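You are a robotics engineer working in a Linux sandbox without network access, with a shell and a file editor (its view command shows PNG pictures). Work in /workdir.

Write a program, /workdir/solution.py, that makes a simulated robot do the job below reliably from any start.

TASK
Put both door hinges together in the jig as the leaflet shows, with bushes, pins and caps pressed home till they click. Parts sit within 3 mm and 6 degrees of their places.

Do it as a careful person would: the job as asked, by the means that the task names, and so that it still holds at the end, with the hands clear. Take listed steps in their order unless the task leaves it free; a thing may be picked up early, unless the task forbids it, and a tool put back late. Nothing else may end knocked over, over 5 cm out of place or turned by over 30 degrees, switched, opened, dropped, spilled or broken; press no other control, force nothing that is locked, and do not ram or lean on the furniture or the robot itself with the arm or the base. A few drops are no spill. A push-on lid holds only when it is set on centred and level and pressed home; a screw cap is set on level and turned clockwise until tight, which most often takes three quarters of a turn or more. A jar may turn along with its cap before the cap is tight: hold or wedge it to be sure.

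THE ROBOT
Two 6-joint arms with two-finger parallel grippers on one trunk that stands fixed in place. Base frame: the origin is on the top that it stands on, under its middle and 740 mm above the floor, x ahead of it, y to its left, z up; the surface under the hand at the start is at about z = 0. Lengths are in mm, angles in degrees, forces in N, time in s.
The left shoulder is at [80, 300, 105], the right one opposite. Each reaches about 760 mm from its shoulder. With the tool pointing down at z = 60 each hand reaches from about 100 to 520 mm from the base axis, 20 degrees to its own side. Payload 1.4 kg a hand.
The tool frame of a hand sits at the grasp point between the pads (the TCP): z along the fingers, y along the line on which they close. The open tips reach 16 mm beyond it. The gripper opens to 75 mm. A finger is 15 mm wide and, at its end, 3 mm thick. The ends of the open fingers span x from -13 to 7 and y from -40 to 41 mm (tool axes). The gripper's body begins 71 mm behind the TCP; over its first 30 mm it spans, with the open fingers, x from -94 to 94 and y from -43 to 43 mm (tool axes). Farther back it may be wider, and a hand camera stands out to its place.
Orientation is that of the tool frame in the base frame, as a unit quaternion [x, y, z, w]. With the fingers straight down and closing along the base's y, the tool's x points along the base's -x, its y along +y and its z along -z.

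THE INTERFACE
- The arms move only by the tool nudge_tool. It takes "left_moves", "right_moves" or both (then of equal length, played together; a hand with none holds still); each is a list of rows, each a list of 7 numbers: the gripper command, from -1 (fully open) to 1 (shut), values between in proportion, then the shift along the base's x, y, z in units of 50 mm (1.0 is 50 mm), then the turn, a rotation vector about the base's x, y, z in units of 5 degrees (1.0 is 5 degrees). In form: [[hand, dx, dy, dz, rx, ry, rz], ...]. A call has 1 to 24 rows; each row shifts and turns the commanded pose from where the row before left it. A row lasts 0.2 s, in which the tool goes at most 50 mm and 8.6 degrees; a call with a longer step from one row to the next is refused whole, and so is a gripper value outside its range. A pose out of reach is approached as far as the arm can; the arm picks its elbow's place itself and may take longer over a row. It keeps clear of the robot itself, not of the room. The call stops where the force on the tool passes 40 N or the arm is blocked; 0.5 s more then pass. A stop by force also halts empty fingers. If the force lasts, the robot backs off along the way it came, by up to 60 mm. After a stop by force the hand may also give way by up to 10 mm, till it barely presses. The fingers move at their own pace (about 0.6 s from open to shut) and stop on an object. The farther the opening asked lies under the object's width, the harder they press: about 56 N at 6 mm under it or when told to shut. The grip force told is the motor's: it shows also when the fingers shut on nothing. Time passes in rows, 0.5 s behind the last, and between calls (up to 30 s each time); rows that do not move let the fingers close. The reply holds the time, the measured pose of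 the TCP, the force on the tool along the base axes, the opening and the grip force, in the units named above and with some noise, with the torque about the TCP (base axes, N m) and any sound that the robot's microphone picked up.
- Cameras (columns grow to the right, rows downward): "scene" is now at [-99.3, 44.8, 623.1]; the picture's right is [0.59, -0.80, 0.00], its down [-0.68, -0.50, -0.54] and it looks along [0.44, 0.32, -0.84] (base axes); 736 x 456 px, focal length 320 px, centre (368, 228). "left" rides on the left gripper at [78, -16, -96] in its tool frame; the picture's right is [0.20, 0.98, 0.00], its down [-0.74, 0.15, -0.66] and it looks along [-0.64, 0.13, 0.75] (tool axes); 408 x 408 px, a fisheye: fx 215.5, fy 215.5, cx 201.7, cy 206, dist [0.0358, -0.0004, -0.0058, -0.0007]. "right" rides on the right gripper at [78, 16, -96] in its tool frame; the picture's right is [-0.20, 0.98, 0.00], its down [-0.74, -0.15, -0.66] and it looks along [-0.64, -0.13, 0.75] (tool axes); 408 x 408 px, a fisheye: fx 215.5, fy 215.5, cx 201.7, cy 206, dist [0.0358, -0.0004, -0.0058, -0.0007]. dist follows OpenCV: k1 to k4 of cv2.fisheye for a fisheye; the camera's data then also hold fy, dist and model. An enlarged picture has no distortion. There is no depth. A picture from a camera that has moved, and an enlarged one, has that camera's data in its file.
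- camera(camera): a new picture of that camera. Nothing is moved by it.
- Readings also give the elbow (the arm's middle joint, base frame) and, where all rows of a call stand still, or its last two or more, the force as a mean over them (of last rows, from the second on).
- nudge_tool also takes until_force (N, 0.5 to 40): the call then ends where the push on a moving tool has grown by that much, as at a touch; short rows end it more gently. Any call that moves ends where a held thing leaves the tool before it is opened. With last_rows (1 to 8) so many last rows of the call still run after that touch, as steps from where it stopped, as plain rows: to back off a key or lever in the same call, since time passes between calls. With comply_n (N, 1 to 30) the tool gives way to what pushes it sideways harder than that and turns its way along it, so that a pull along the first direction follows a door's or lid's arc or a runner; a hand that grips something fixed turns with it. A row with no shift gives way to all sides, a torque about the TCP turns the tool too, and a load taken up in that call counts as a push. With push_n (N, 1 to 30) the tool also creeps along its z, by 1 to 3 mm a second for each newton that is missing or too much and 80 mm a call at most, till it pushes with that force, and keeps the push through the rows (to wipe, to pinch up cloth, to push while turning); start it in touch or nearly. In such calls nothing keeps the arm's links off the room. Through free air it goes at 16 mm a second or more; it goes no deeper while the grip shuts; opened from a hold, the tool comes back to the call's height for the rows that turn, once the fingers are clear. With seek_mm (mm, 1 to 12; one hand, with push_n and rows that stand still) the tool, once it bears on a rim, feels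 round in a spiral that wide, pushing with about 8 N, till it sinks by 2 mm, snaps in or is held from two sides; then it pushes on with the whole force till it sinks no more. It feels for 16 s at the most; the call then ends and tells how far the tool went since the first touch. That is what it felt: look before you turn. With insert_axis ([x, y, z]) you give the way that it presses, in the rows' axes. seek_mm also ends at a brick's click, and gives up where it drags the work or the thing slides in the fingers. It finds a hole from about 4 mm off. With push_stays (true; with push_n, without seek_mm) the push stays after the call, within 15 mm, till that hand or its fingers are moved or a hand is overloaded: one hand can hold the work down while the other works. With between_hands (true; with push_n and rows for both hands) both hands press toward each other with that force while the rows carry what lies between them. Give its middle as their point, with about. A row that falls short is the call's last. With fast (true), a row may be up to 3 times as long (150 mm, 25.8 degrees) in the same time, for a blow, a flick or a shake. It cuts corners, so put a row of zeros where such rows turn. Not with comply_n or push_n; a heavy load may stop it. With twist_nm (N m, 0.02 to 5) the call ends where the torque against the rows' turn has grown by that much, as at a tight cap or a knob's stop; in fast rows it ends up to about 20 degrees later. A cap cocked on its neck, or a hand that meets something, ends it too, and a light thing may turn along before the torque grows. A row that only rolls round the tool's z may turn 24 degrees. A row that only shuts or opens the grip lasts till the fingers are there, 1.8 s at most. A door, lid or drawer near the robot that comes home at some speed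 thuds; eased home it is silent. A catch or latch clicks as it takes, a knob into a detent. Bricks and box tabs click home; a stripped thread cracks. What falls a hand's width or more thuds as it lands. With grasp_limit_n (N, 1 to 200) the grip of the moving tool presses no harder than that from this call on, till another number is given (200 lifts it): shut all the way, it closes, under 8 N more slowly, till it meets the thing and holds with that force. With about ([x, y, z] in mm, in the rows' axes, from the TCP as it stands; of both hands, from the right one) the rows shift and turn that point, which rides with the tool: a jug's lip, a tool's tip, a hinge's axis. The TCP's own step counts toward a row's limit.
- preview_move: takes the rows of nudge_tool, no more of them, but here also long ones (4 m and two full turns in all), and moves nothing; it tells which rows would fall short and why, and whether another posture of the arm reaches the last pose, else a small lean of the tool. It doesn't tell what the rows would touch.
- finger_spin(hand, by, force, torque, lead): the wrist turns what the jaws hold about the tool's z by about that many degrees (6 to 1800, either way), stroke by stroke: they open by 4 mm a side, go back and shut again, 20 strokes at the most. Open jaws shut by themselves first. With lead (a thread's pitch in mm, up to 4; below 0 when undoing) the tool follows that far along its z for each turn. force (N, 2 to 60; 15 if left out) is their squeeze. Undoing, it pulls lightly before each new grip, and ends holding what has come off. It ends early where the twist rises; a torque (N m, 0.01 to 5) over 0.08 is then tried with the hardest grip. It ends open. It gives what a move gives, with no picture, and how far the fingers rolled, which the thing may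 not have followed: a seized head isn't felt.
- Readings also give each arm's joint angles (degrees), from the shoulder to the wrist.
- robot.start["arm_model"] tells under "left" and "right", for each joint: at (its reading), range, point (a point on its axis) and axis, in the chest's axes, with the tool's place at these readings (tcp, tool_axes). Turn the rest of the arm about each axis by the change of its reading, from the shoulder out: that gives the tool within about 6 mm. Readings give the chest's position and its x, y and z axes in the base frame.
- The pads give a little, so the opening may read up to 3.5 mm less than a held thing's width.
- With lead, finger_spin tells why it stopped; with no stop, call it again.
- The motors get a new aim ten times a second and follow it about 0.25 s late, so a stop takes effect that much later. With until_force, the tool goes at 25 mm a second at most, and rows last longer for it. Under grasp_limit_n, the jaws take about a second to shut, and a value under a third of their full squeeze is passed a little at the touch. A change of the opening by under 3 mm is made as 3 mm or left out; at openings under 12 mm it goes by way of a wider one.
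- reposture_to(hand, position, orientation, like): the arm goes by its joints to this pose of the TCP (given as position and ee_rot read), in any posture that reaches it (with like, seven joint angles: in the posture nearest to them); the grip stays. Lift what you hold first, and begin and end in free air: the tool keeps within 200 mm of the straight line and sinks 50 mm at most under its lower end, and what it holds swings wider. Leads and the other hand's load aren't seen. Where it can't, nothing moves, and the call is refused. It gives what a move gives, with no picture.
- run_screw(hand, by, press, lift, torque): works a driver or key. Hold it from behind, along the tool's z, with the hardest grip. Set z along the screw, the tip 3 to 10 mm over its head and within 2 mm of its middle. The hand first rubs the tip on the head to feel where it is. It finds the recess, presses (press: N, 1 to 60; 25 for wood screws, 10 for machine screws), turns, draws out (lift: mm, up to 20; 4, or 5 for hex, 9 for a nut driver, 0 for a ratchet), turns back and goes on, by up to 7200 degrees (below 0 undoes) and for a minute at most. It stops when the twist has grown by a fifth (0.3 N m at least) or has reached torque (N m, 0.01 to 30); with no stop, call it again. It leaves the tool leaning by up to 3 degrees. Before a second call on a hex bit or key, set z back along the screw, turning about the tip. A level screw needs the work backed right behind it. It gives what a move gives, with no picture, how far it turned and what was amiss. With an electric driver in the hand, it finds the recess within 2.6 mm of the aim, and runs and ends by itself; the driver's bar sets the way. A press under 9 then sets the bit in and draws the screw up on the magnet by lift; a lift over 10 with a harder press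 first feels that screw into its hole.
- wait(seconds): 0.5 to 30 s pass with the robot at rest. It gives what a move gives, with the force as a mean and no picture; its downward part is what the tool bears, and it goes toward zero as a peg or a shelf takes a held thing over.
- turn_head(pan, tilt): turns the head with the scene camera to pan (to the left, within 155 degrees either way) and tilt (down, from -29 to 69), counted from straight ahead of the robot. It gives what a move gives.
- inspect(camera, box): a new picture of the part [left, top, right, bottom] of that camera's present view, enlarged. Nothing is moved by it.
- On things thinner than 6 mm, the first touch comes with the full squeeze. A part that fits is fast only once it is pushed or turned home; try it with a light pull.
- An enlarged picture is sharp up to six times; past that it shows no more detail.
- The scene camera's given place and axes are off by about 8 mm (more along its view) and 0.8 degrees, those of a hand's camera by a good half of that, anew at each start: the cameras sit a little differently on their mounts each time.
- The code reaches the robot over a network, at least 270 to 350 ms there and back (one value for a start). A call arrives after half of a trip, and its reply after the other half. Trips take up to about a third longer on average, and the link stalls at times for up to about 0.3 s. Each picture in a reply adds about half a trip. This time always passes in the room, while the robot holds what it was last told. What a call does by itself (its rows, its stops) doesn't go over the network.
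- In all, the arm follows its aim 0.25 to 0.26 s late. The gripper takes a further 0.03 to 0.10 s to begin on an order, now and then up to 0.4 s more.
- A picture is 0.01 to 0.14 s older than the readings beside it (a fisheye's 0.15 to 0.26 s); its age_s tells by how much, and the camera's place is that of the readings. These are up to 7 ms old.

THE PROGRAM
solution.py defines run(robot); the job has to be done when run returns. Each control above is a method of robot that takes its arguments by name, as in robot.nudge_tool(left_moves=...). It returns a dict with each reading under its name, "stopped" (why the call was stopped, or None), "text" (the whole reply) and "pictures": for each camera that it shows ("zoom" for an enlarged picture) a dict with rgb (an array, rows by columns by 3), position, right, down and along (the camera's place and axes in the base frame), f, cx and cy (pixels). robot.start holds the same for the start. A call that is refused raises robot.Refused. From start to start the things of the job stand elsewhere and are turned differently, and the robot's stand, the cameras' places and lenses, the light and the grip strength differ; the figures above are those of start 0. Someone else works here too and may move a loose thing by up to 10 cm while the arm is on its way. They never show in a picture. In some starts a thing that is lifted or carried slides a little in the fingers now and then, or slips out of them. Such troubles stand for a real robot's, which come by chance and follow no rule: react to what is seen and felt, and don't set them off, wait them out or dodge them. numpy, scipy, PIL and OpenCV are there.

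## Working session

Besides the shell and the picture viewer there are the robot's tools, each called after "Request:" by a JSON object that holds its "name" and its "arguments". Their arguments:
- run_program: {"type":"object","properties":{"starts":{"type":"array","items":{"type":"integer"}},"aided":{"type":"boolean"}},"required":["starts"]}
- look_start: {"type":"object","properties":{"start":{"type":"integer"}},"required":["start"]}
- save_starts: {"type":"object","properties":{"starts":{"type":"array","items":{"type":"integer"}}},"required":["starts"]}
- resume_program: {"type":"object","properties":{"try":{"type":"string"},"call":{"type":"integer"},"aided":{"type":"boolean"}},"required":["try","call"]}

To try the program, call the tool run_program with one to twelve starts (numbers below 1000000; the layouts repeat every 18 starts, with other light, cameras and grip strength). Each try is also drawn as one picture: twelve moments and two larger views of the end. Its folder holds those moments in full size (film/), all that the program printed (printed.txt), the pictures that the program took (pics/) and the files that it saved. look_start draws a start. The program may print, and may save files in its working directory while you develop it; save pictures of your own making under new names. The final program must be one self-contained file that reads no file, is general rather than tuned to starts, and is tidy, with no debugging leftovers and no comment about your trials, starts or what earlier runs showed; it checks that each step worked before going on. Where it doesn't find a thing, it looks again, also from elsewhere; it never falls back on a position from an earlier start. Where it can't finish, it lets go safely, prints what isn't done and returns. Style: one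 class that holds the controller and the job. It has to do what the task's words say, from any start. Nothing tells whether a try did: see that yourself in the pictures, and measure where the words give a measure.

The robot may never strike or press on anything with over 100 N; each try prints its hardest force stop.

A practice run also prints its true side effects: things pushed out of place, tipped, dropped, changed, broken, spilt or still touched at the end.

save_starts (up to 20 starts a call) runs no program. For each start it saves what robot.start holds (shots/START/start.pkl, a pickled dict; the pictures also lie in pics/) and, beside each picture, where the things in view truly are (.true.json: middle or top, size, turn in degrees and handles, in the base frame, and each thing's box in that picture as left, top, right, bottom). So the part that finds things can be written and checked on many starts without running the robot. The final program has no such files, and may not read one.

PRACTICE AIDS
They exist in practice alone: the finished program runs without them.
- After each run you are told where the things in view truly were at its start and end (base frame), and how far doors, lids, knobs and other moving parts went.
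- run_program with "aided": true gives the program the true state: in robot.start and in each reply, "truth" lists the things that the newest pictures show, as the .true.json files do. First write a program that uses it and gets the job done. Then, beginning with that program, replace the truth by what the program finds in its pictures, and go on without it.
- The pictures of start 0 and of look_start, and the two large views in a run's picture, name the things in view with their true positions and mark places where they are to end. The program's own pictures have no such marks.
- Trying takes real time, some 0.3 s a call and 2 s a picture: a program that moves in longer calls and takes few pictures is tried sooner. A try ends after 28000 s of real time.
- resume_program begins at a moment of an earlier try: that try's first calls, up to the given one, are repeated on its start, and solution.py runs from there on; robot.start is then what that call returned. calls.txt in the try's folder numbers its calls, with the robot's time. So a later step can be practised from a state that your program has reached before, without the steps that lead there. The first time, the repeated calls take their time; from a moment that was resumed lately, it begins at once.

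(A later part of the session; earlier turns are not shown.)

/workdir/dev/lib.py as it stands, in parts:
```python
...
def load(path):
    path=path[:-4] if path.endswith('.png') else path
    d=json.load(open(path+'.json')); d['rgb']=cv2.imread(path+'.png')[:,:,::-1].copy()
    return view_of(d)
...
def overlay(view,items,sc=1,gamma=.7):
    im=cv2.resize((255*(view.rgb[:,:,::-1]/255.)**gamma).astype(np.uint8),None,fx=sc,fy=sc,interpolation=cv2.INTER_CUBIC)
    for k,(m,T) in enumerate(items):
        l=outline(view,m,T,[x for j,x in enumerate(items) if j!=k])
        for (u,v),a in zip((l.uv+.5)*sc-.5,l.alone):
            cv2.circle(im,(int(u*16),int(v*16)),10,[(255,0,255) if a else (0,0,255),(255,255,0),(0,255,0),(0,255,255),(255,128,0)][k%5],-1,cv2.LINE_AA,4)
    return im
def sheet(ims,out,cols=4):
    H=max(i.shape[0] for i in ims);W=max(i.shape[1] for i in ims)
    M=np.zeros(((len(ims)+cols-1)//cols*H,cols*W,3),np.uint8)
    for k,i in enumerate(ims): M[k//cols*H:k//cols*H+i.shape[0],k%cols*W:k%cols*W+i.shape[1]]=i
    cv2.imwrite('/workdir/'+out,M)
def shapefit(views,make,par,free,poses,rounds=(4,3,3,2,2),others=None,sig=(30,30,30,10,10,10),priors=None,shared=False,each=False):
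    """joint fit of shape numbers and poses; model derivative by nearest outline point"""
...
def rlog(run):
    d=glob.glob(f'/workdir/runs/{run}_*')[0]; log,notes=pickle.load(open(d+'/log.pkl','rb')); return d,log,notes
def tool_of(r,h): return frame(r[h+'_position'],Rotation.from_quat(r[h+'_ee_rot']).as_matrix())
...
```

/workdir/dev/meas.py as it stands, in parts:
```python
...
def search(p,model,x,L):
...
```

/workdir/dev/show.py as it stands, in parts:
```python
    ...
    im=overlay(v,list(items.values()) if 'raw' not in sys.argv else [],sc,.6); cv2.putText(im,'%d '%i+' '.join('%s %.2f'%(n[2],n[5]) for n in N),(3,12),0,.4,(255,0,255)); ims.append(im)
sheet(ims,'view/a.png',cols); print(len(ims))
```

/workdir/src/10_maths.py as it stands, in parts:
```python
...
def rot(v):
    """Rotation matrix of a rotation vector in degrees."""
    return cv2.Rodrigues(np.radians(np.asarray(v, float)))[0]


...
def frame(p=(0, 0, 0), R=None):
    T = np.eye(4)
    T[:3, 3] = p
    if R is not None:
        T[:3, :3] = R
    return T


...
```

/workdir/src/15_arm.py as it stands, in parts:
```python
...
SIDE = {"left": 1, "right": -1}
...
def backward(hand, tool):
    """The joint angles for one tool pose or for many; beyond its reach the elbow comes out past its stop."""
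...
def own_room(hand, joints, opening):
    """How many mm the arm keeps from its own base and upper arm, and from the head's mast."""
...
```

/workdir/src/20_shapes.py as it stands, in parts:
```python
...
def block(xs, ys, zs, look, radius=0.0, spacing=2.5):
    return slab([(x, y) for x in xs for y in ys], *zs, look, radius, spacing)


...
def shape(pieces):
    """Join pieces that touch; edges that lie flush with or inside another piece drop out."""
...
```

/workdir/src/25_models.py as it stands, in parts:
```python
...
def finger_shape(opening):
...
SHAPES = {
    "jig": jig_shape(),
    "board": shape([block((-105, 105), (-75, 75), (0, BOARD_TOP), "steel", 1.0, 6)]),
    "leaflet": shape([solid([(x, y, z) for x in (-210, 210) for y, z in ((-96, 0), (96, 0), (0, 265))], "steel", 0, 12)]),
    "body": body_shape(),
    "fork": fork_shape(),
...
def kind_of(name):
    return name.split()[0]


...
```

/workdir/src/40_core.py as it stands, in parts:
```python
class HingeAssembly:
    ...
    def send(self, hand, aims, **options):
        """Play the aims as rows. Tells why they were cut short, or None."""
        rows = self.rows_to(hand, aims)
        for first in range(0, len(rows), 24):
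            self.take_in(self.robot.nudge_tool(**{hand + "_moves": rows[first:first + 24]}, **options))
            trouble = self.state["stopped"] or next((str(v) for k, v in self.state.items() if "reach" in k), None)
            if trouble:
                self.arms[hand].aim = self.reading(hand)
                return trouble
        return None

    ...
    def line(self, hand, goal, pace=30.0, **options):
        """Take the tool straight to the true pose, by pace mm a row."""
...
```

```bash
cd /workdir; cut -c1-170 runs/018_start1/printed.txt | head -190; cd dev; cat > t.py <<'EOF'
from lib import *
import re
D=pickle.load(open('/workdir/runs/018_start1/prev.pkl','rb')); T={}
for h,az,r,aims,t in D:
    m=re.search(r"\(row (\d+): ([^;]*); short by ([\d.]+) mm and ([\d.]+)",t)
    if not m: v='  ok '
    else:
        i=int(m[1])-1; z=aims[i][2,3]+float(m[3]); v=('%4.0f'%z if i>len(aims)-6 else ' top')+('m' if 'meet' in m[2] else '?')
    A=aims[-6:]; zz=np.arange(125,14,-1.); q=backward(h,np.array([frame((*A[0][:2,3],z),A[0][:3,:3]) for z in zz])); o=own_room(h,q,30)
    T.setdefault((h,az),[]).append(v+'(%3.0f)'%(zz[np.argmax(o<0)] if (o<0).any() else 0))
for k,v in T.items(): print(k,*v)
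EOF
python3 t.py
```

```text
left (200, 60)
      miss [ 0.01  0.02 -0.43 -0.18  0.23  0.15] [-2.13  1.78 -1.28]
      miss [ 0.05 -0.01 -0.13 -0.04 -0.06  0.1 ] [-0.5   0.55 -0.5 ]
      miss [ 0.02  0.01 -0.1  -0.    0.27 -0.18] [-0.9   0.01 -0.24]

      miss [ 0.07  0.03  0.15  0.   -0.02  0.21] [ 0.05 -0.83  0.65]
      miss [ 0.07 -0.02  0.02 -0.07  0.03 -0.03] [-0.43 -0.01  0.04]
      miss [-0.01 -0.02  0.01  0.18 -0.02  0.05] [ 0.49 -0.67 -0.15]

      miss [ 0.21 -0.05  0.37 -0.3  -0.04  0.27] [-0.69 -0.99  1.34]
      miss [-0.1   0.04 -0.05  0.1   0.05  0.03] [ 0.39  0.03 -0.05]
      miss [-0.07  0.03  0.1  -0.44 -0.18 -0.01] [-0.03  1.59  0.82]

   down [ 0.57  0.38 -1.3 ] [ 0.07 -0.35  0.01 -0.22  0.08  0.11] [0.23 0.63 0.56 0.23 0.34 0.35]
left (200, 60)
      miss [ 0.23  0.24 -0.36  0.36 -0.1   0.01] [-0.83 -0.31 -0.49]
      miss [ 0.23 -0.01 -0.36  0.29 -0.13 -0.01] [-0.89  0.01 -1.59]
      miss [-0.03  0.02 -0.07 -0.06 -0.06  0.01] [ 0.01  0.62 -0.11]

      miss [-0.03  0.03  0.43 -0.14 -0.01  0.22] [ 0.76 -1.22  1.81]
      miss [ 0.29  0.03 -0.06  0.11 -0.01 -0.01] [-1.13 -0.83 -0.16]
      miss [ 0.19 -0.02  0.01  0.11  0.06 -0.07] [-0.71 -0.93 -0.14]

      miss [ 0.18 -0.15 -0.15  0.24 -0.13  0.06] [-0.32 -0.51 -1.45]
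      miss [-0.04  0.13  0.   -0.25  0.19 -0.05] [-0.79  0.74  0.82]
      miss [-0.04  0.13 -0.05 -0.19 -0.04 -0.03] [-0.19  1.02  0.54]

   down [-0.38  0.24 -0.15] [ 0.14 -0.12  0.01 -0.09 -0.03  0.12] [0.4  0.66 0.46 0.31 0.27 0.44]
left (200, 60)
      miss [ 0.13  0.03  0.16 -0.27  0.03  0.02] [-0.85 -0.06  0.94]
      miss [ 0.08  0.05 -0.39  0.35 -0.04  0.02] [-0.4   0.09 -1.46]
      miss [-0.19 -0.11  0.5  -0.65 -0.04  0.1 ] [0.64 0.86 1.79]

      miss [ 0.52  0.08  0.06 -0.13 -0.07  0.05] [-2.18 -0.9   0.66]
      miss [ 0.17 -0.02  0.05 -0.03 -0.    0.11] [-0.72 -0.55  0.11]
      miss [-0.04  0.01  0.02 -0.03 -0.    0.05] [0.15 0.11 0.11]

      miss [ 0.01 -0.17 -0.05  0.06 -0.02  0.41] [-0.18 -0.2  -0.99]
      miss [ 0.01 -0.06  0.06 -0.02 -0.    0.19] [-0.01 -0.28 -0.06]

   down [ 0.47 -0.99 -0.18] [-0.01 -0.25  0.11 -0.2  -0.05  0.09] [0.28 0.64 0.36 0.2  0.29 0.38]
right (170, -40)
      miss [ 0.14 -0.3  -0.17 -0.09 -0.17  0.  ] [-0.34 -1.1  -1.91]
      miss [ 0.08 -0.03 -0.08  0.36  0.03  0.08] [ 1.02  0.75 -0.71]
      miss [-0.12 -0.03 -0.01 -0.09  0.03 -0.11] [-0.71 -0.13 -0.13]

      miss [-0.04  0.18 -0.47  0.29  0.03  0.08] [-0.49 -0.82 -1.09]
      miss [-0.06 -0.54  0.32 -0.35  0.06  0.01] [-0.13 -0.01 -1.12]
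      miss [ 0.14 -0.02  0.27 -0.15 -0.21  0.15] [0.47 0.47 1.09]

      miss [ 0.17 -0.1   0.63 -0.69 -0.03  0.07] [ 0.75 -0.35  2.38]
      miss [ 0.08  0.56 -0.24  0.08 -0.03  0.12] [ 0.01 -0.82  1.66]
      miss [-0.07 -0.13  0.07 -0.11 -0.02  0.04] [-0.47  0.01 -0.27]

   down [-0.97 -0.22  0.65] [ 0.22  0.12 -0.05 -0.22  0.    0.09] [0.24 0.67 0.46 0.25 0.44 0.4 ]
right (170, -40)
      miss [-0.17 -0.08 -0.22  0.23 -0.03 -0.06] [-0.94  0.37 -1.35]
      miss [-0.09 -0.11  0.59 -0.41  0.05 -0.08] [0.06 0.98 1.94]
      miss [ 0.   -0.07  0.54 -0.34  0.04 -0.1 ] [0.5  0.89 1.86]

      miss [ 0.07  0.3  -0.78  0.4   0.05  0.02] [-0.37 -1.89 -1.77]
      miss [-0.12 -0.07  0.35 -0.14 -0.04 -0.07] [-0.23  1.21  1.09]
      miss [-0.06 -0.07  0.04  0.19  0.04  0.06] [ 0.29  0.89 -0.29]

      miss [-0.01 -0.32 -0.06  0.14 -0.03 -0.  ] [-0.01  0.29 -1.8 ]
      miss [ 0.07 -0.39  0.11 -0.14  0.06 -0.03] [ 0.4  -0.29 -1.32]
      miss [ 0.07  0.32  0.13 -0.1  -0.12  0.12] [0.16 0.16 2.09]

   down [ 0.3  -1.05 -1.  ] [-0.06 -0.06 -0.41  0.16  0.   -0.06] [0.27 0.73 0.51 0.23 0.44 0.42]
right (170, -40)
      miss [-0.02  0.18  0.23 -0.16 -0.03  0.09] [0.03 0.33 1.81]
      miss [-0.02 -0.35  0.24 -0.12 -0.04  0.02] [ 0.06  0.58 -0.7 ]
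      miss [-0.01  0.09 -0.1   0.02 -0.03 -0.08] [-0.34 -0.24  0.03]

      miss [ 0.05 -0.13 -0.31  0.2   0.04  0.1 ] [ 0.15 -0.72 -1.88]
      miss [ 0.03  0.15  0.31 -0.4  -0.19 -0.33] [-0.62  0.14  2.21]
      miss [0.05 0.24 0.13 0.11 0.14 0.36] [1.2  0.52 1.49]

      miss [-0.03  0.11 -0.22 -0.12 -0.04  0.08] [-0.84 -1.34 -0.2 ]
      miss [-0.03 -0.4   0.47 -0.11  0.05 -0.03] [ 0.63  1.53 -0.09]
      miss [ 0.05  0.3   0.2  -0.02 -0.02 -0.05] [0.48 0.75 2.19]

   down [-0.67 -1.04 -0.15] [ 0.01  0.03 -0.29 -0.16  0.09 -0.04] [0.27 0.72 0.48 0.21 0.43 0.4 ]
left (230, 150)
      miss [ 0.13  0.07  0.23 -0.26  0.19 -0.03] [-0.66 -0.8   1.3 ]
      miss [ 0.13  0.02  0.09 -0.11  0.08 -0.05] [-0.44 -0.56  0.5 ]
      miss [-0.1  -0.    0.07 -0.06  0.08  0.  ] [0.15 0.06 0.3 ]

      miss [-0.01 -0.13 -0.18  0.35  0.08 -0.27] [ 0.5  -0.39 -1.4 ]
      miss [ 0.05 -0.   -0.19 -0.38  0.07 -0.02] [-2.19  1.17 -0.39]
      miss [-0.03 -0.05  0.09 -0.14 -0.13  0.01] [0.19 0.5  0.25]

      miss [-0.09 -0.02 -0.19  0.21 -0.08  0.16] [ 0.3   0.38 -0.9 ]
      miss [-0.06  0.   -0.2   0.09 -0.01 -0.22] [-0.19  0.67 -0.78]
      miss [ 0.   -0.09  0.14 -0.48 -0.01 -0.16] [-0.99  0.93  0.57]

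   down [ 0.45 -0.1  -0.9 ] [-0.03 -0.1  -0.07 -0.05  0.06 -0.08] [0.33 0.42 0.3  0.31 0.34 0.39]
left (230, 150)
      miss [ 0.02  0.18  0.13  0.05 -0.06  0.27] [ 0.55 -0.62  1.11]
      miss [-0.01  0.01  0.23 -0.05 -0.05  0.2 ] [ 0.66 -0.54  0.92]
      miss [-0.08  0.06 -0.15 -0.03  0.03 -0.03] [-0.45  0.72 -0.31]

      miss [ 0.12  0.27 -0.06 -0.05 -0.07  0.12] [-0.6   0.03  0.79]
      miss [-0.32 -0.41  0.09 -0.11  0.   -0.22] [ 0.88  1.11 -1.04]
      miss [ 0.01 -0.05 -0.04  0.1  -0.08  0.37] [ 0.1  -0.21 -0.39]

      miss [ 0.2   0.18  0.25 -0.3   0.03  0.3 ] [-0.76 -0.79  1.79]
      miss [-0.11 -0.04  0.12 -0.13  0.01 -0.38] [0.46 0.54 0.39]
      miss [0.1  0.05 0.01 0.03 0.08 0.25] [-0.41 -0.74  0.19]

   down [-0.39 -0.56 -0.81] [ 0.06 -0.08  0.    0.1   0.04 -0.07] [0.25 0.5  0.38 0.4  0.34 0.35]
left (230, 150)
      miss [-0.2  -0.01  0.03 -0.03  0.12  0.05] [0.25 0.32 0.1 ]
      miss [-0.2   0.03  0.06 -0.1   0.12 -0.25] [0.28 0.59 0.4 ]
      miss [ 0.29 -0.03  0.07 -0.07 -0.24  0.18] [-0.39 -0.48  0.19]

      miss [ 0.12  0.3   0.3  -0.37 -0.02 -0.14] [-0.31 -0.15  2.5 ]
      miss [-0.12 -0.2   0.02 -0.05  0.04 -0.04] [ 0.16  0.37 -0.61]
      miss [-0.12  0.06 -0.07  0.1   0.13 -0.05] [ 0.18  0.02 -0.1 ]

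      miss [-0.1  -0.01 -0.17  0.08  0.12 -0.22] [-0.18  0.47 -0.7 ]
      miss [ 0.02  0.06  0.06 -0.45 -0.01  0.17] [-1.33  0.9   0.78]
      miss [ 0.02  0.02  0.07 -0.04  0.08  0.12] [-0.16 -0.41  0.35]

   down [ 0.65 -0.57 -0.3 ] [ 0.2   0.09 -0.02 -0.11 -0.06  0.11] [0.24 0.48 0.55 0.34 0.43 0.26]
right (150, -150)
      miss [ 0.46 -0.15 -0.11 -0.06 -0.04  0.58] [ 0.9  -1.64 -0.74]
      miss [ 0.17  0.1  -0.1   0.1   0.01 -0.44] [ 0.2  -0.07 -0.15]

      miss [ 0.28  0.06 -0.13  0.12 -0.05 -0.23] [ 0.43 -0.32 -0.36]
      miss [-0.15 -0.19 -0.13  0.04  0.04  0.26] [-0.41 -0.33 -1.02]
      miss [-0.15  0.15  0.01  0.06  0.05  0.01] [-0.08  0.42  0.41]

      miss [ 0.11  0.35  0.19 -0.14  0.01  0.07] [0.54 0.01 1.75]
      miss [-0.1  -0.31 -0.07  0.12 -0.01  0.01] [-0.21  0.3  -1.16]
      miss [ 0.19  0.05  0.   -0.03  0.02  0.09] [ 0.48 -0.5   0.15]

   down [-0.32 -0.61  0.35] [ 0.15  0.   -0.06 -0.15  0.07  0.  ] [0.12 0.54 0.52 0.3  0.44 0.28]
right (150, -150)
      miss [ 0.08  0.34 -0.64  0.45 -0.01  0.19] [-0.32 -1.02 -1.76]
      miss [-0.19  0.08 -0.58  0.29  0.08 -0.08] [-1.15 -0.94 -2.14]
      miss [ 0.04 -0.62  0.22 -0.01 -0.27  0.  ] [ 0.01  1.17 -0.8 ]

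      miss [ 0.21  0.09  0.23 -0.13  0.08 -0.04] [ 0.99 -0.    1.16]
      miss [ 0.13 -0.06 -0.01  0.07  0.04  0.18] [ 0.66 -0.22 -0.26]
      miss [ 0.05  0.12 -0.03 -0.08  0.04  0.1 ] [-0.   -0.58  0.25]

      miss [ 0.04  0.26  0.09 -0.14 -0.08  0.41] [ 0.04 -0.28  1.14]
      miss [ 0.04  0.11 -0.08 -0.1  -0.02 -0.11] [-0.44 -0.58  0.07]
      miss [-0.31 -0.19  0.01 -0.05  0.01 -0.2 ] [-0.98  0.47 -0.44]

   down [-0.24  0.9   1.17] [ 0.24  0.09 -0.15 -0.3  -0.01  0.24] [0.21 0.47 0.62 0.36 0.34 0.29]
right (150, -150)
      miss [ 0.11 -0.13  0.12  0.01 -0.12 -0.25] [0.21 0.67 0.08]
      miss [-0.13 -0.12 -0.11 -0.   -0.01 -0.08] [-0.71 -0.17 -0.73]
      miss [-0.01  0.27  0.09  0.01 -0.01  0.36] [0.35 0.2  1.11]

      miss [-0.08  0.08  0.19  0.13 -0.01 -0.27] [0.37 1.53 0.86]
      miss [-0.07 -0.34 -0.17 -0.19 -0.02 -0.21] [-1.18 -1.1  -1.42]
      miss [ 0.12 -0.2   0.57  0.07 -0.1  -0.13] [1.54 2.51 1.51]

      miss [-0.1   0.1  -0.22  0.38  0.1  -0.15] [ 0.19  0.58 -0.82]
      miss [-0.1  -0.1  -0.14 -0.18  0.1  -0.07] [-0.81 -1.18 -0.69]
      miss [ 0.02 -0.04  0.25 -0.09  0.1  -0.08] [0.67 0.54 0.87]

   down [-0.7  -1.26 -0.46] [ 0.05 -0.04  0.03 -0.08  0.1  -0.04] [0.29 0.59 0.35 0.24 0.37 0.39]
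   #254 see jig       found 0.81 n 843 surprise  3.2 [-7.26 -1.92 -2.28 -2.54  1.19  3.85]
   #255 see left      found 0.74 n 155 surprise 17.4 [ 8.25 -4.05 -7.99 -0.25 -0.72 -0.25]
#257 touch t=255 [130.4 -19.3  37.8] err [ 0.43  0.75  9.81 -0.03 -0.05 -0.08] F [1.1, -3.4, 13.9] w 8.8 0.0 {}
#258 (0, 0, -5) t=256 [131.1 -19.2  38.1] err [ 0.65  0.01  0.29  0.04 -0.08  0.  ] F [0.2, -1.7, 7.1] w 8.8 0.1 {}
       [ 0.06  0.03 -0.11  0.1   0.09  0.06] [ 0.04  1.15  1.38 -0.93  0.03 -0.2 ] [0.02, -0.02, -0.03]
#259 (0, 0, -10) t=257 [130.9 -19.1  37.7] err [ 0.45  0.19 -0.11  0.13 -0.14  0.  ] F [1.1, -1.7, 11.4] w 8.6 0.0 {}
       [-0.    0.07 -0.07  0.08  0.17 -0.  ] [ 0.1   2.21  2.05 -1.23  0.09 -0.14] [0.09, -0.06, 0.0]
#260 (0, 0, -15) t=259 [131.1 -18.5  37.6] err [ 0.69  0.77 -0.25  0.02 -0.17  0.01] F [0.8, -1.2, 14.8] w 8.6 0.1 {}
       [ 0.06 -0.13  0.23 -0.12  0.17  0.05] [ 0.05  3.51  2.42 -1.23  0.07 -0.19] [0.05, -0.09, -0.04]
#261 (0, 0, -20) t=260 [131.7 -18.2  37.3] err [ 1.3   1.06 -0.54 -0.04 -0.26  0.17] F [0.9, -4.2, 20.5] w 8.6 0.1 {}
       [ 0.14 -0.22  0.42 -0.3   0.24 -0.02] [-0.04  4.78  2.91 -1.27  0.14 -0.11] [0.09, -0.12, -0.01]
#262 (4, 0, -20) t=261 [132.6 -18.5  37.1] err [ 2.16  0.72 -0.68 -0.07 -0.51  0.08] F [-2.5, -3.3, 19.7] w 8.6 0.1 {}
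       [ 0.14 -0.18  0.38 -0.39  0.48  0.07] [ 0.71  4.69  2.74 -1.51  3.87  0.7 ] [0.03, -0.12, 0.02]
#263 (-4, 0, -20) t=263 [129.  -18.8  37.4] err [-1.4   0.49 -0.43 -0.04  0.08 -0.  ] F [4.5, -0.8, 18.4] w 9.1 1.3 {}
       [-0.16 -0.16  0.33 -0.19 -0.08 -0.15] [-0.66  4.77  3.21 -1.15 -3.35 -0.93] [0.02, -0.22, -0.04]
#264 (0, 4, -20) t=264 [130.9 -18.4  36.9] err [ 0.48  0.9  -0.91  0.14 -0.47 -0.09] F [-1.4, -2.9, 20.1] w 8.6 0.3 {}
       [-0.13 -0.08  0.33 -0.22  0.49 -0.04] [ 0.43  4.86  3.89 -0.04  0.98  0.24] [0.0, -0.14, -0.06]
#265 (0, -4, -20) t=265 [129.8 -19.3  37.3] err [-0.65 -0.1  -0.53 -0.14  0.05 -0.  ] F [-0.1, 1.5, 16.5] w 8.8 0.1 {}
       [-0.06 -0.1   0.25 -0.27 -0.09 -0.06] [-0.04  4.44  2.23 -2.8  -0.31 -0.42] [0.02, -0.21, -0.06]
#266 (0, 0, -25) t=267 [130.2 -18.1  36.4] err [-0.23  1.2  -1.45  0.67 -0.06 -0.11] F [0.5, -3.4, 22.6] w 8.6 0.1 {}
       [-0.1   0.43 -0.16  0.38  0.21  0.01] [ 0.2   5.15  4.25 -2.37  0.47 -0.15] [-0.09, -0.25, -0.03]
#267 (0, 0, -15) t=268 [130.4 -19.2  37.4] err [-0.05  0.08 -0.45  0.36 -0.02 -0.01] F [0.6, -2.1, 16.7] w 8.6 0.1 {}
       [-0.05  0.33 -0.31  0.32  0.1  -0.04] [ 0.15  3.05  3.01 -1.79  0.3  -0.1 ] [-0.02, -0.2, -0.03]
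#268 (0, 0, -5) t=269 [130.3 -19.2  38.3] err [-0.11  0.02  0.49  0.01  0.   -0.  ] F [-0.3, -2.2, 7.5] w 8.6 0.1 {}
('left', -150)  topm(108)  topm( 86)  topm( 53)  topm(  0)
('left', -135)  topm(108)  topm( 86)  topm( 53)  topm(  0)
('left', -120)  topm(108)  topm( 86)  topm( 53)  topm(  0)
('left', -105)  topm(108)  topm( 86)  topm( 53)  topm(  0)
('left', -90)  104m(108)   83m( 86)   65m( 53)   ok (  0)
('left', -75)  104m(108)   83m( 86)   66m( 53)   ok (  0)
('left', -60)  104m(108)   83m( 86)   65m( 53)   ok (  0)
('left', -45)  107m(108)   86m( 86)   67m( 53)   ok (  0)
('left', -30)  106m(108)   85m( 86)   68m( 53)   ok (  0)
('left', -15)  103m(108)   84m( 86)   66m( 53)   ok (  0)
('left', 0)  104m(108)   86m( 86)   67m( 53)   ok (  0)
('left', 15)  103m(108)   85m( 86)   67m( 53)   ok (  0)
('left', 30)  106m(108)   85m( 86)   68m( 53)   ok (  0)
('left', 45)  106m(108)   85m( 86)   67m( 53)   ok (  0)
('left', 60)  105m(108)   84m( 86)   65m( 53)   ok (  0)
('left', 75)  104m(108)   81m( 86)   65m( 53)   ok (  0)
('left', 90)  104m(108)   81m( 86)   64m( 53)   ok (  0)
('left', 105)  105m(108)   83m( 86)   66m( 53)   ok (  0)
('left', 120)  105m(108)   82m( 86)   66m( 53)   ok (  0)
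('right', -150)  topm(108)  topm( 86)  topm( 53)  topm(  0)
('right', -120)  topm(108)  topm( 86)  topm( 53)  topm(  0)
('right', -90)  102m(108)   81m( 86)   63m( 53)   ok (  0)
('right', -60)  106m(108)   85m( 86)   66m( 53)   ok (  0)
('right', -30)  107m(108)   86m( 86)   68m( 53)   ok (  0)
('right', 0)  109m(108)   87m( 86)   69m( 53)   ok (  0)
('right', 30)  106m(108)   85m( 86)   68m( 53)   ok (  0)
('right', 60)  104m(108)   84m( 86)   64m( 53)   ok (  0)
('right', 90)  105m(108)   83m( 86)   67m( 53)   ok (  0)
('right', 120)  103m(108)   82m( 86)   66m( 53)   ok (  0)
```

```bash
cd /workdir/dev; cat > t.py <<'EOF'
from lib import *
d,log,notes=rlog('018'); R={h:[] for h in SIDE}
for h in SIDE:
    aim=tool_of(log[0][2],h); q0=backward(h,aim)
    for i,(n,k,r) in enumerate(log[:254]):
        if n!='nudge_tool' or h+'_moves' not in k: continue
        for row in k[h+'_moves']: aim=frame(aim[:3,3]+50*np.array(row[1:4]),rot(5*np.array(row[4:]))@aim[:3,:3])
        q=backward(h,tool_of(r,h)); a=backward(h,aim); R[h].append(np.r_[a-q0,a-q,q,len(k[h+'_moves'])]); q0=q
ims=[]
for h in SIDE:
  A=np.array(R[h])
  for j in range(6):
    im=np.full((300,330,3),255,np.uint8); P=lambda x,y:(int(165+np.clip(x,-2,2)*80),int(150-y*110))
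    cv2.line(im,P(-2,0),P(2,0),(200,)*3); cv2.line(im,P(0,-2),P(0,2),(200,)*3); cv2.line(im,P(-1.3,-1.3),P(1.3,1.3),(200,)*3)
    for v in(-1,-.5,.5,1): cv2.line(im,P(-2,v),P(2,v),(235,)*3)
    for n,a in enumerate(A): cv2.circle(im,P(a[j],a[6+j]),2,(200,0,0) if n<len(A)/2 else (0,0,200),-1)
    cv2.putText(im,'%s %d'%(h,j),(5,15),0,.5,(0,0,0)); ims.append(im)
sheet(ims,'view/a.png',6)
A=np.array(R['right']); 
for a in A[2:30]: print(a[[1,2,3]],a[[7,8,9]],a[[13,14,15]],a[-1])
EOF
python3 t.py
```

```text
[ 1.34  4.46 -4.06] [ 0.56  0.24 -0.2 ] [12.07  6.36 72.23] 5.0
[-1.03 -1.19 -0.28] [-0.68 -1.1   0.19] [11.72  6.27 71.76] 1.0
[-0.32 -1.2   1.38] [-0.32 -1.12  0.82] [11.72  6.19 72.33] 1.0
[ 0.9   0.83 -0.95] [ 0.79 -0.24  0.39] [11.84  7.26 70.98] 2.0
[ 0.94 -1.66  1.25] [ 0.21 -0.84  0.5 ] [12.56  6.44 71.73] 1.0
[-1.71  0.24 -0.22] [-1.11  0.2   0.09] [11.95  6.48 71.42] 1.0
[-0.67  1.18 -0.72] [-0.72  0.77 -0.57] [12.    6.89 71.27] 2.0
[-1.2   1.28 -1.13] [-0.55  0.41 -0.35] [11.34  7.77 70.49] 1.0
[ 1.41 -0.84  0.31] [ 0.64 -0.49  0.01] [12.11  7.42 70.79] 1.0
[ 0.67  2.92 -3.27] [ 0.64  0.41 -0.49] [12.14  9.94 68.01] 4.0
[-0.93 -8.72  8.77] [-0.29 -1.11  0.61] [11.5   2.33 76.17] 3.0
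[ 1.18  4.09 -4.43] [ 0.72  0.14 -0.18] [11.96  6.28 71.92] 5.0
[-0.66 -1.27  0.84] [-0.68 -0.43  0.1 ] [11.98  5.43 72.66] 1.0
[-0.83  0.87 -0.78] [-0.8   0.82 -0.61] [11.95  5.48 72.49] 1.0
[-0.81  2.26 -1.8 ] [-0.3  -0.08 -0.14] [11.44  7.82 70.83] 2.0
[ 1.22 -1.93  0.97] [ 0.77 -0.76  0.33] [11.89  6.65 71.47] 1.0
[-0.57  0.5  -0.48] [-0.57  0.16 -0.05] [11.88  7.   71.04] 1.0
[ 1.08  0.41 -0.5 ] [0.45 0.08 0.05] [12.51  7.33 70.49] 1.0
[-1.06 -0.87  0.72] [-1.14 -0.66  0.34] [12.59  7.11 70.87] 1.0
[-1.51  0.27 -0.26] [-0.72  0.29 -0.1 ] [11.79  7.09 70.71] 1.0
[ 1.44  2.78 -2.85] [ 0.65  0.07 -0.07] [12.58  9.81 67.94] 5.0
[-0.52 -9.9   9.36] [-0.37 -1.05  0.69] [12.43  0.95 76.61] 3.0
[ 0.86  4.14 -4.31] [ 0.73  0.32 -0.2 ] [12.56  4.78 72.5 ] 5.0
[ 0.98  0.5  -0.33] [ 0.45  0.51 -0.29] [13.09  4.77 72.46] 1.0
[-1.36  0.7  -0.39] [-0.84  0.36 -0.25] [12.57  5.11 72.32] 1.0
[-0.5   1.38 -1.18] [-0.56  0.07 -0.06] [12.63  6.41 71.2 ] 2.0
[-0.99 -1.49  0.98] [-0.71 -0.83  0.29] [12.35  5.76 71.89] 1.0
[ 0.89  0.52 -0.63] [ 0.97  0.3  -0.02] [12.26  5.98 71.28] 1.0
```

View /workdir/view/a.png

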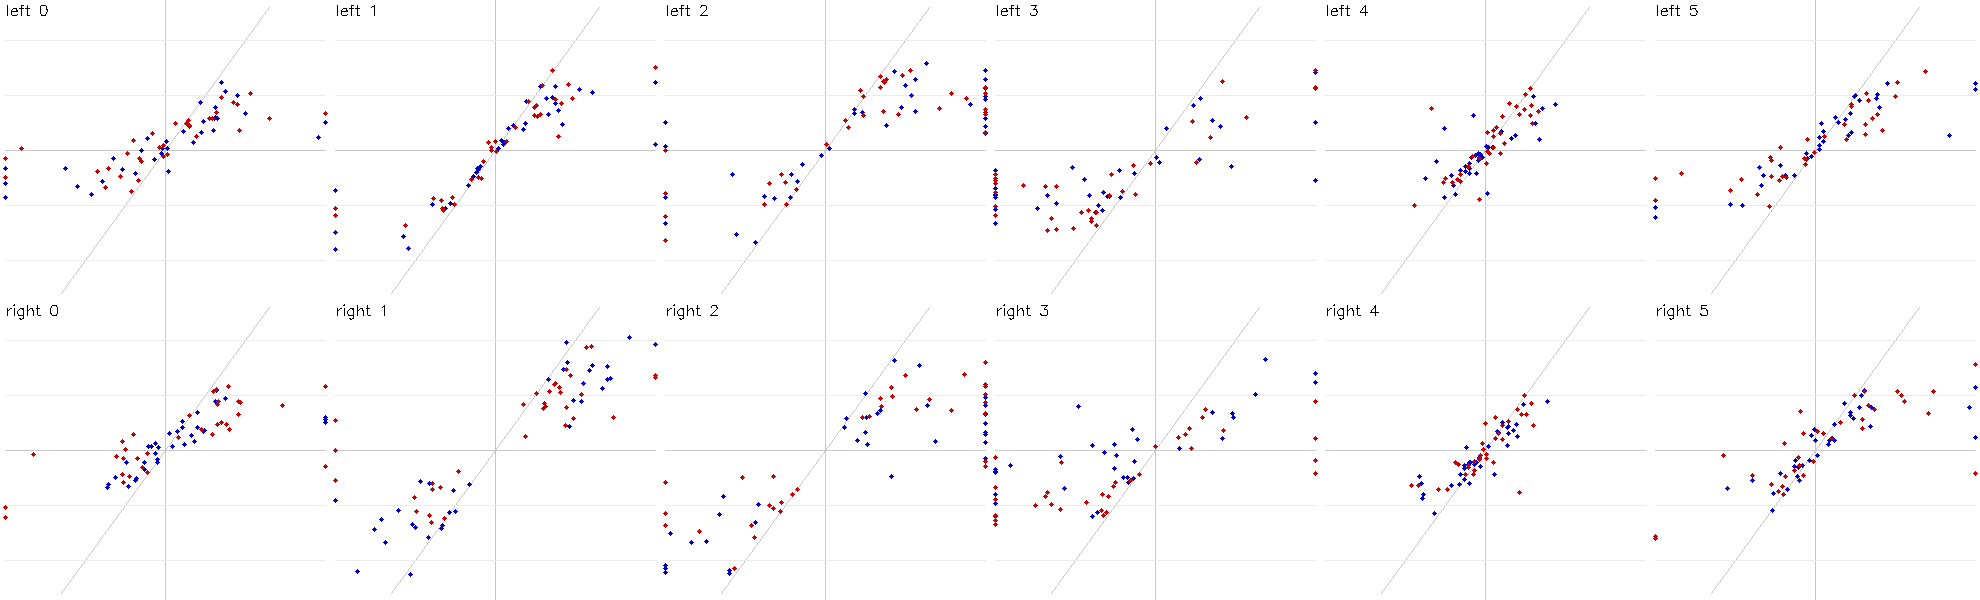

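```bash
cd /workdir/dev; cat > t.py <<'EOF'
from lib import *
d,log,notes=rlog('017'); last={}
for i,(n,k,r) in enumerate(log):
    t=r.get('truth')
    if not t: continue
    t=t['things'] if isinstance(t,dict) else t
    s=[(x['name'][:6],x['centre'][:2]) for x in t if x['name'].startswith(('fork','hinge parts'))]
    if 78<i<120: print(i,n,k.get('camera'),s)
print([ (i,r['clock'],r['left_position'],r['right_position']) for i,(n,k,r) in enumerate(log) if 80<i<117 and 'clock' in r and i in(81,83,85,90,92,110,112,114,115)])
L=pickle.load(open('layouts.pkl','rb')); import collections
print(collections.Counter((t['name'],tuple(t.get('size',()))) for s in range(18) for t in L[s]['things']))
EOF
python3 t.py; cat m_jig.py
```

```text
79 nudge_tool None [('forked', [26.0, 162.0]), ('forked', [152.0, 156.0]), ('hinge ', [257.0, -362.0])]
80 inspect right [('forked', [26.0, 162.0]), ('forked', [152.0, 156.0]), ('hinge ', [257.0, -362.0])]
81 nudge_tool None [('forked', [26.0, 162.0]), ('forked', [152.0, 156.0]), ('hinge ', [257.0, -362.0])]
82 camera scene [('forked', [26.0, 162.0]), ('forked', [152.0, 156.0]), ('hinge ', [257.0, -362.0])]
83 nudge_tool None [('forked', [26.0, 162.0]), ('forked', [209.0, 130.0]), ('hinge ', [257.0, -362.0])]
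84 inspect left [('forked', [26.0, 162.0]), ('forked', [209.0, 130.0]), ('hinge ', [257.0, -362.0])]
85 nudge_tool None [('forked', [26.0, 162.0]), ('forked', [209.0, 130.0]), ('hinge ', [257.0, -362.0])]
86 inspect left [('forked', [26.0, 162.0]), ('forked', [209.0, 130.0]), ('hinge ', [257.0, -362.0])]
87 nudge_tool None [('forked', [26.0, 162.0]), ('forked', [209.0, 130.0]), ('hinge ', [257.0, -362.0])]
88 nudge_tool None [('forked', [26.0, 162.0]), ('forked', [209.0, 130.0]), ('hinge ', [257.0, -362.0])]
89 nudge_tool None [('forked', [27.0, 161.0]), ('forked', [209.0, 130.0]), ('hinge ', [257.0, -362.0])]
90 nudge_tool None [('forked', [27.0, 160.0]), ('forked', [209.0, 130.0]), ('hinge ', [257.0, -362.0])]
91 inspect left [('forked', [27.0, 160.0]), ('forked', [209.0, 130.0]), ('hinge ', [257.0, -362.0])]
92 nudge_tool None [('forked', [141.0, 5.0]), ('forked', [209.0, 130.0]), ('hinge ', [257.0, -362.0])]
93 inspect left [('forked', [141.0, 5.0]), ('forked', [209.0, 130.0]), ('hinge ', [257.0, -362.0])]
94 nudge_tool None [('forked', [141.0, 9.0]), ('forked', [209.0, 130.0]), ('hinge ', [257.0, -362.0])]
95 nudge_tool None [('forked', [141.0, 8.0]), ('forked', [209.0, 130.0]), ('hinge ', [257.0, -362.0])]
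96 nudge_tool None [('forked', [141.0, 8.0]), ('forked', [209.0, 130.0]), ('hinge ', [257.0, -362.0])]
97 inspect left [('forked', [141.0, 8.0]), ('forked', [209.0, 130.0]), ('hinge ', [257.0, -362.0])]
98 nudge_tool None [('forked', [139.0, 9.0]), ('forked', [209.0, 130.0]), ('hinge ', [257.0, -362.0])]
99 inspect left [('forked', [139.0, 9.0]), ('forked', [209.0, 130.0]), ('hinge ', [257.0, -362.0])]
100 nudge_tool None [('forked', [139.0, 9.0]), ('forked', [209.0, 130.0]), ('hinge ', [257.0, -362.0])]
101 inspect left [('forked', [139.0, 9.0]), ('forked', [209.0, 130.0]), ('hinge ', [257.0, -362.0])]
102 nudge_tool None [('forked', [152.0, 10.0]), ('forked', [209.0, 130.0]), ('hinge ', [257.0, -362.0])]
103 inspect left [('forked', [152.0, 10.0]), ('forked', [209.0, 130.0]), ('hinge ', [257.0, -362.0])]
104 nudge_tool None [('forked', [160.0, 10.0]), ('forked', [209.0, 130.0]), ('hinge ', [257.0, -362.0])]
105 inspect left [('forked', [160.0, 10.0]), ('forked', [209.0, 130.0]), ('hinge ', [257.0, -362.0])]
106 nudge_tool None [('forked', [172.0, 10.0]), ('forked', [209.0, 130.0]), ('hinge ', [257.0, -362.0])]
107 inspect left [('forked', [172.0, 10.0]), ('forked', [209.0, 130.0]), ('hinge ', [257.0, -362.0])]
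108 nudge_tool None [('forked', [172.0, 10.0]), ('forked', [209.0, 130.0]), ('hinge ', [257.0, -362.0])]
109 nudge_tool None [('forked', [172.0, 10.0]), ('forked', [209.0, 130.0]), ('hinge ', [257.0, -362.0])]
110 nudge_tool None [('forked', [172.0, 10.0]), ('forked', [209.0, 130.0]), ('hinge ', [257.0, -362.0])]
111 inspect left [('forked', [172.0, 10.0]), ('forked', [209.0, 130.0]), ('hinge ', [257.0, -362.0])]
112 nudge_tool None [('forked', [172.0, 10.0]), ('forked', [209.0, 130.0]), ('hinge ', [257.0, -362.0])]
113 nudge_tool None [('forked', [172.0, 10.0]), ('forked', [209.0, 130.0]), ('hinge ', [257.0, -362.0])]
114 camera scene [('forked', [172.0, 10.0]), ('forked', [209.0, 130.0]), ('hinge ', [257.0, -362.0])]
115 nudge_tool None [('forked', [172.0, 10.0]), ('forked', [209.0, 130.0]), ('hinge ', [240.0, -416.0])]
116 inspect right [('forked', [172.0, 10.0]), ('forked', [209.0, 130.0]), ('hinge ', [240.0, -416.0])]
117 nudge_tool None [('forked', [172.0, 10.0]), ('forked', [209.0, 130.0]), ('hinge ', [240.0, -416.0])]
118 inspect right [('forked', [172.0, 10.0]), ('forked', [209.0, 130.0]), ('hinge ', [240.0, -416.0])]
119 nudge_tool None [('forked', [172.0, 10.0]), ('forked', [209.0, 130.0]), ('hinge ', [240.0, -416.0])]
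[(81, 123.0, [284.0, 291.5, 119.1], [289.8, -287.6, 72.2]), (83, 130.0, [24.6, 169.2, 91.5], [289.5, -287.4, 71.7]), (85, 132.2, [31.5, 174.9, 62.0], [289.5, -287.4, 71.6]), (90, 138.6, [32.9, 174.3, 87.0], [289.3, -287.2, 71.5]), (92, 143.5, [142.9, 21.6, 94.4], [289.3, -287.2, 71.4]), (110, 166.3, [172.9, 23.3, 111.5], [289.2, -286.9, 70.8]), (112, 172.8, [282.3, 276.6, 120.0], [289.1, -286.8, 70.7]), (115, 177.6, [281.9, 292.3, 119.9], [261.4, -447.8, 65.2])]
Counter({('body leaf', (58.0, 65.0, 44.0)): 36, ('forked door leaf', (58.0, 64.0, 65.0)): 36, ('stop roller', (24.0, 24.0, 12.0)): 36, ('hinge bush', (22.0, 22.0, 28.0)): 36, ('hinge pin', (18.0, 18.0, 54.0)): 36, ('roller cap', (16.0, 16.0, 13.0)): 35, ('hinge parts board', (210.0, 150.0, 30.0)): 18, ('leaflet', (420.0, 193.0, 265.0)): 9, ('work gloves', (270.0, 161.0, 26.0)): 6, ('pencil', (172.0, 8.0, 8.0)): 1})
from lib import *
def make(q):
    S=[block((-125,125),(q['px'],q['py']),(0,10),'steel',1.0,8)]
    for c in (-60,60):
        S+=[block((c-q['P'],c+q['P']),(q['p0'],q['p1']),(10,q['pz']),'yellow',.1),block((c-q['W'],c+q['W']),(q['b0'],q['b1']),(q['pz'],q['bz']),'yellow',q['rw'])]
        for s in (-1,1):
            S+=[block((c+s*q['g'],c+s*q['W']),(q['f0'],q['f1']),(q['pz'],q['bz']),'yellow',q['rw']),block((c+s*q['r0'],c+s*q['r1']),(q['ry'],q['p0']),(10,q['rz']),'yellow',q['rr'])]
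    return shape(S)
par=dict(px=-88,py=90,W=38,P=38,p0=30,p1=77,pz=15.5,b0=69,b1=77,bz=36,g=8.8,f0=52.5,f1=60.5,r0=15.8,r1=23,ry=-54,rz=16,rw=1.2,rr=1.)
fs=zooms('007')[24:32]+zooms('009')[:8]+zooms('005')[:3]; V=[load(f) for f in fs]
W=flat(169.7,-39.5,0,-90); t=time.time(); m=make(par); print(time.time()-t,len(m.P))
F=[]
for v in V:
    t=time.time(); f=locate(v,m,inv(v.pose)@W,(8,8,8,2.5,2.5,2.5)); F.append(f); print('%.2f %.2f'%(f.found,time.time()-t),twist(inv(W)@v.pose@f.pose))
free=[k for k in par if k not in('p0',)]
par,P=shapefit(V,make,par,free,[f.pose for f in F],rounds=(4,4,3,3,2,2,2))
m=make(par)
sheet([overlay(V[i],[(m,P[i])],1.3) for i in (0,2,4,8,9,10)],'view/a.png',3)
for v,T in zip(V,P): print('%.2f'%refine(v,m,T,T,(9,)*6,reaches=(2,)).found,twist(inv(W)@v.pose@T))
```

```bash
cd /workdir/dev; cat > m_jig2.py <<'EOF'
from lib import *
def make(q):
    S=[block((-q['X'],q['X']),(q['px'],q['py']),(0,q['pl']),'steel',1.0,8)]
    for c in (-60,60):
        S+=[block((c-q['P'],c+q['P']),(q['p0'],q['p1']),(q['pl'],18),'yellow',.1),block((c-q['W'],c+q['W']),(q['b0'],q['b1']),(18,q['bz']),'yellow',.3)]
        for s in (-1,1):
            S+=[block((c+s*q['g'],c+s*q['W']),(q['f0'],q['f1']),(18,q['bz']),'yellow',.3),block((c+s*q['r0'],c+s*q['r1']),(q['ry'],q['p0']),(q['pl'],q['rz']),'yellow',.3)]
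    return shape(S)
par=dict(X=125,pl=12.5,px=-88.6,py=89.4,W=37.3,P=37.9,p0=30,p1=76.7,b0=68.3,b1=76.2,bz=36,g=9.1,f0=52.1,f1=60,r0=15.8,r1=22.7,ry=-54.2,rz=17.6)
V=[];P=[];O=[]
for run,calls in (('016',(4,6,11,13,25,29)),('017',(4,6,11,13,25,33,53,93,97)),('018',(254,273))):
    d,log,notes=rlog(run); idx=[i for i,(n,k,r) in enumerate(log) if n in('inspect','camera')]
    fs=[f for f in sorted(glob.glob(d+'/pics/*.png'),key=lambda f:int(f.split('/')[-1].split('_')[0])) if not f.split('/')[-1].startswith('000')]
    for i,f in zip(idx,fs):
        N=[n for n in notes if n[0]==i and n[2]=='jig']
        if i in calls and N:
            n=N[0]; V.append(load(f)); P.append(n[4]@frame((0,0,-3.2 if run=='016' else 0)))
            O.append([(SHAPES[kind_of(k)],T) for k,T in n[6].items() if kind_of(k) in('body','fork','bush')]+[(finger_shape(round(2*n[7])/2),n[6][n[8].split()[0]])])
print(len(V))
par,P=shapefit(V,make,par,[k for k in par if k!='p0'],P,rounds=(4,3,3,2,2,2),others=O)
m=make(par); sheet([overlay(V[i],[(m,P[i])]+O[i][-1:],2) for i in (0,3,4,12)],'view/a.png',2)
EOF
python3 m_jig2.py
```

```text
16
rms 0.23 X=123.59~0.03 pl=13.27~0.04 px=-88.00~0.04 py=88.84~0.11 W=37.03~0.02 P=37.77~0.02 p1=74.65~0.34 b0=67.97~0.05 b1=76.65~0.06 bz=35.44~0.05 g=9.13~0.03 f0=52.03~0.03 f1=60.34~0.03 r0=15.84~0.01 r1=22.71~0.01 ry=-54.17~0.05 rz=17.76~0.05
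```

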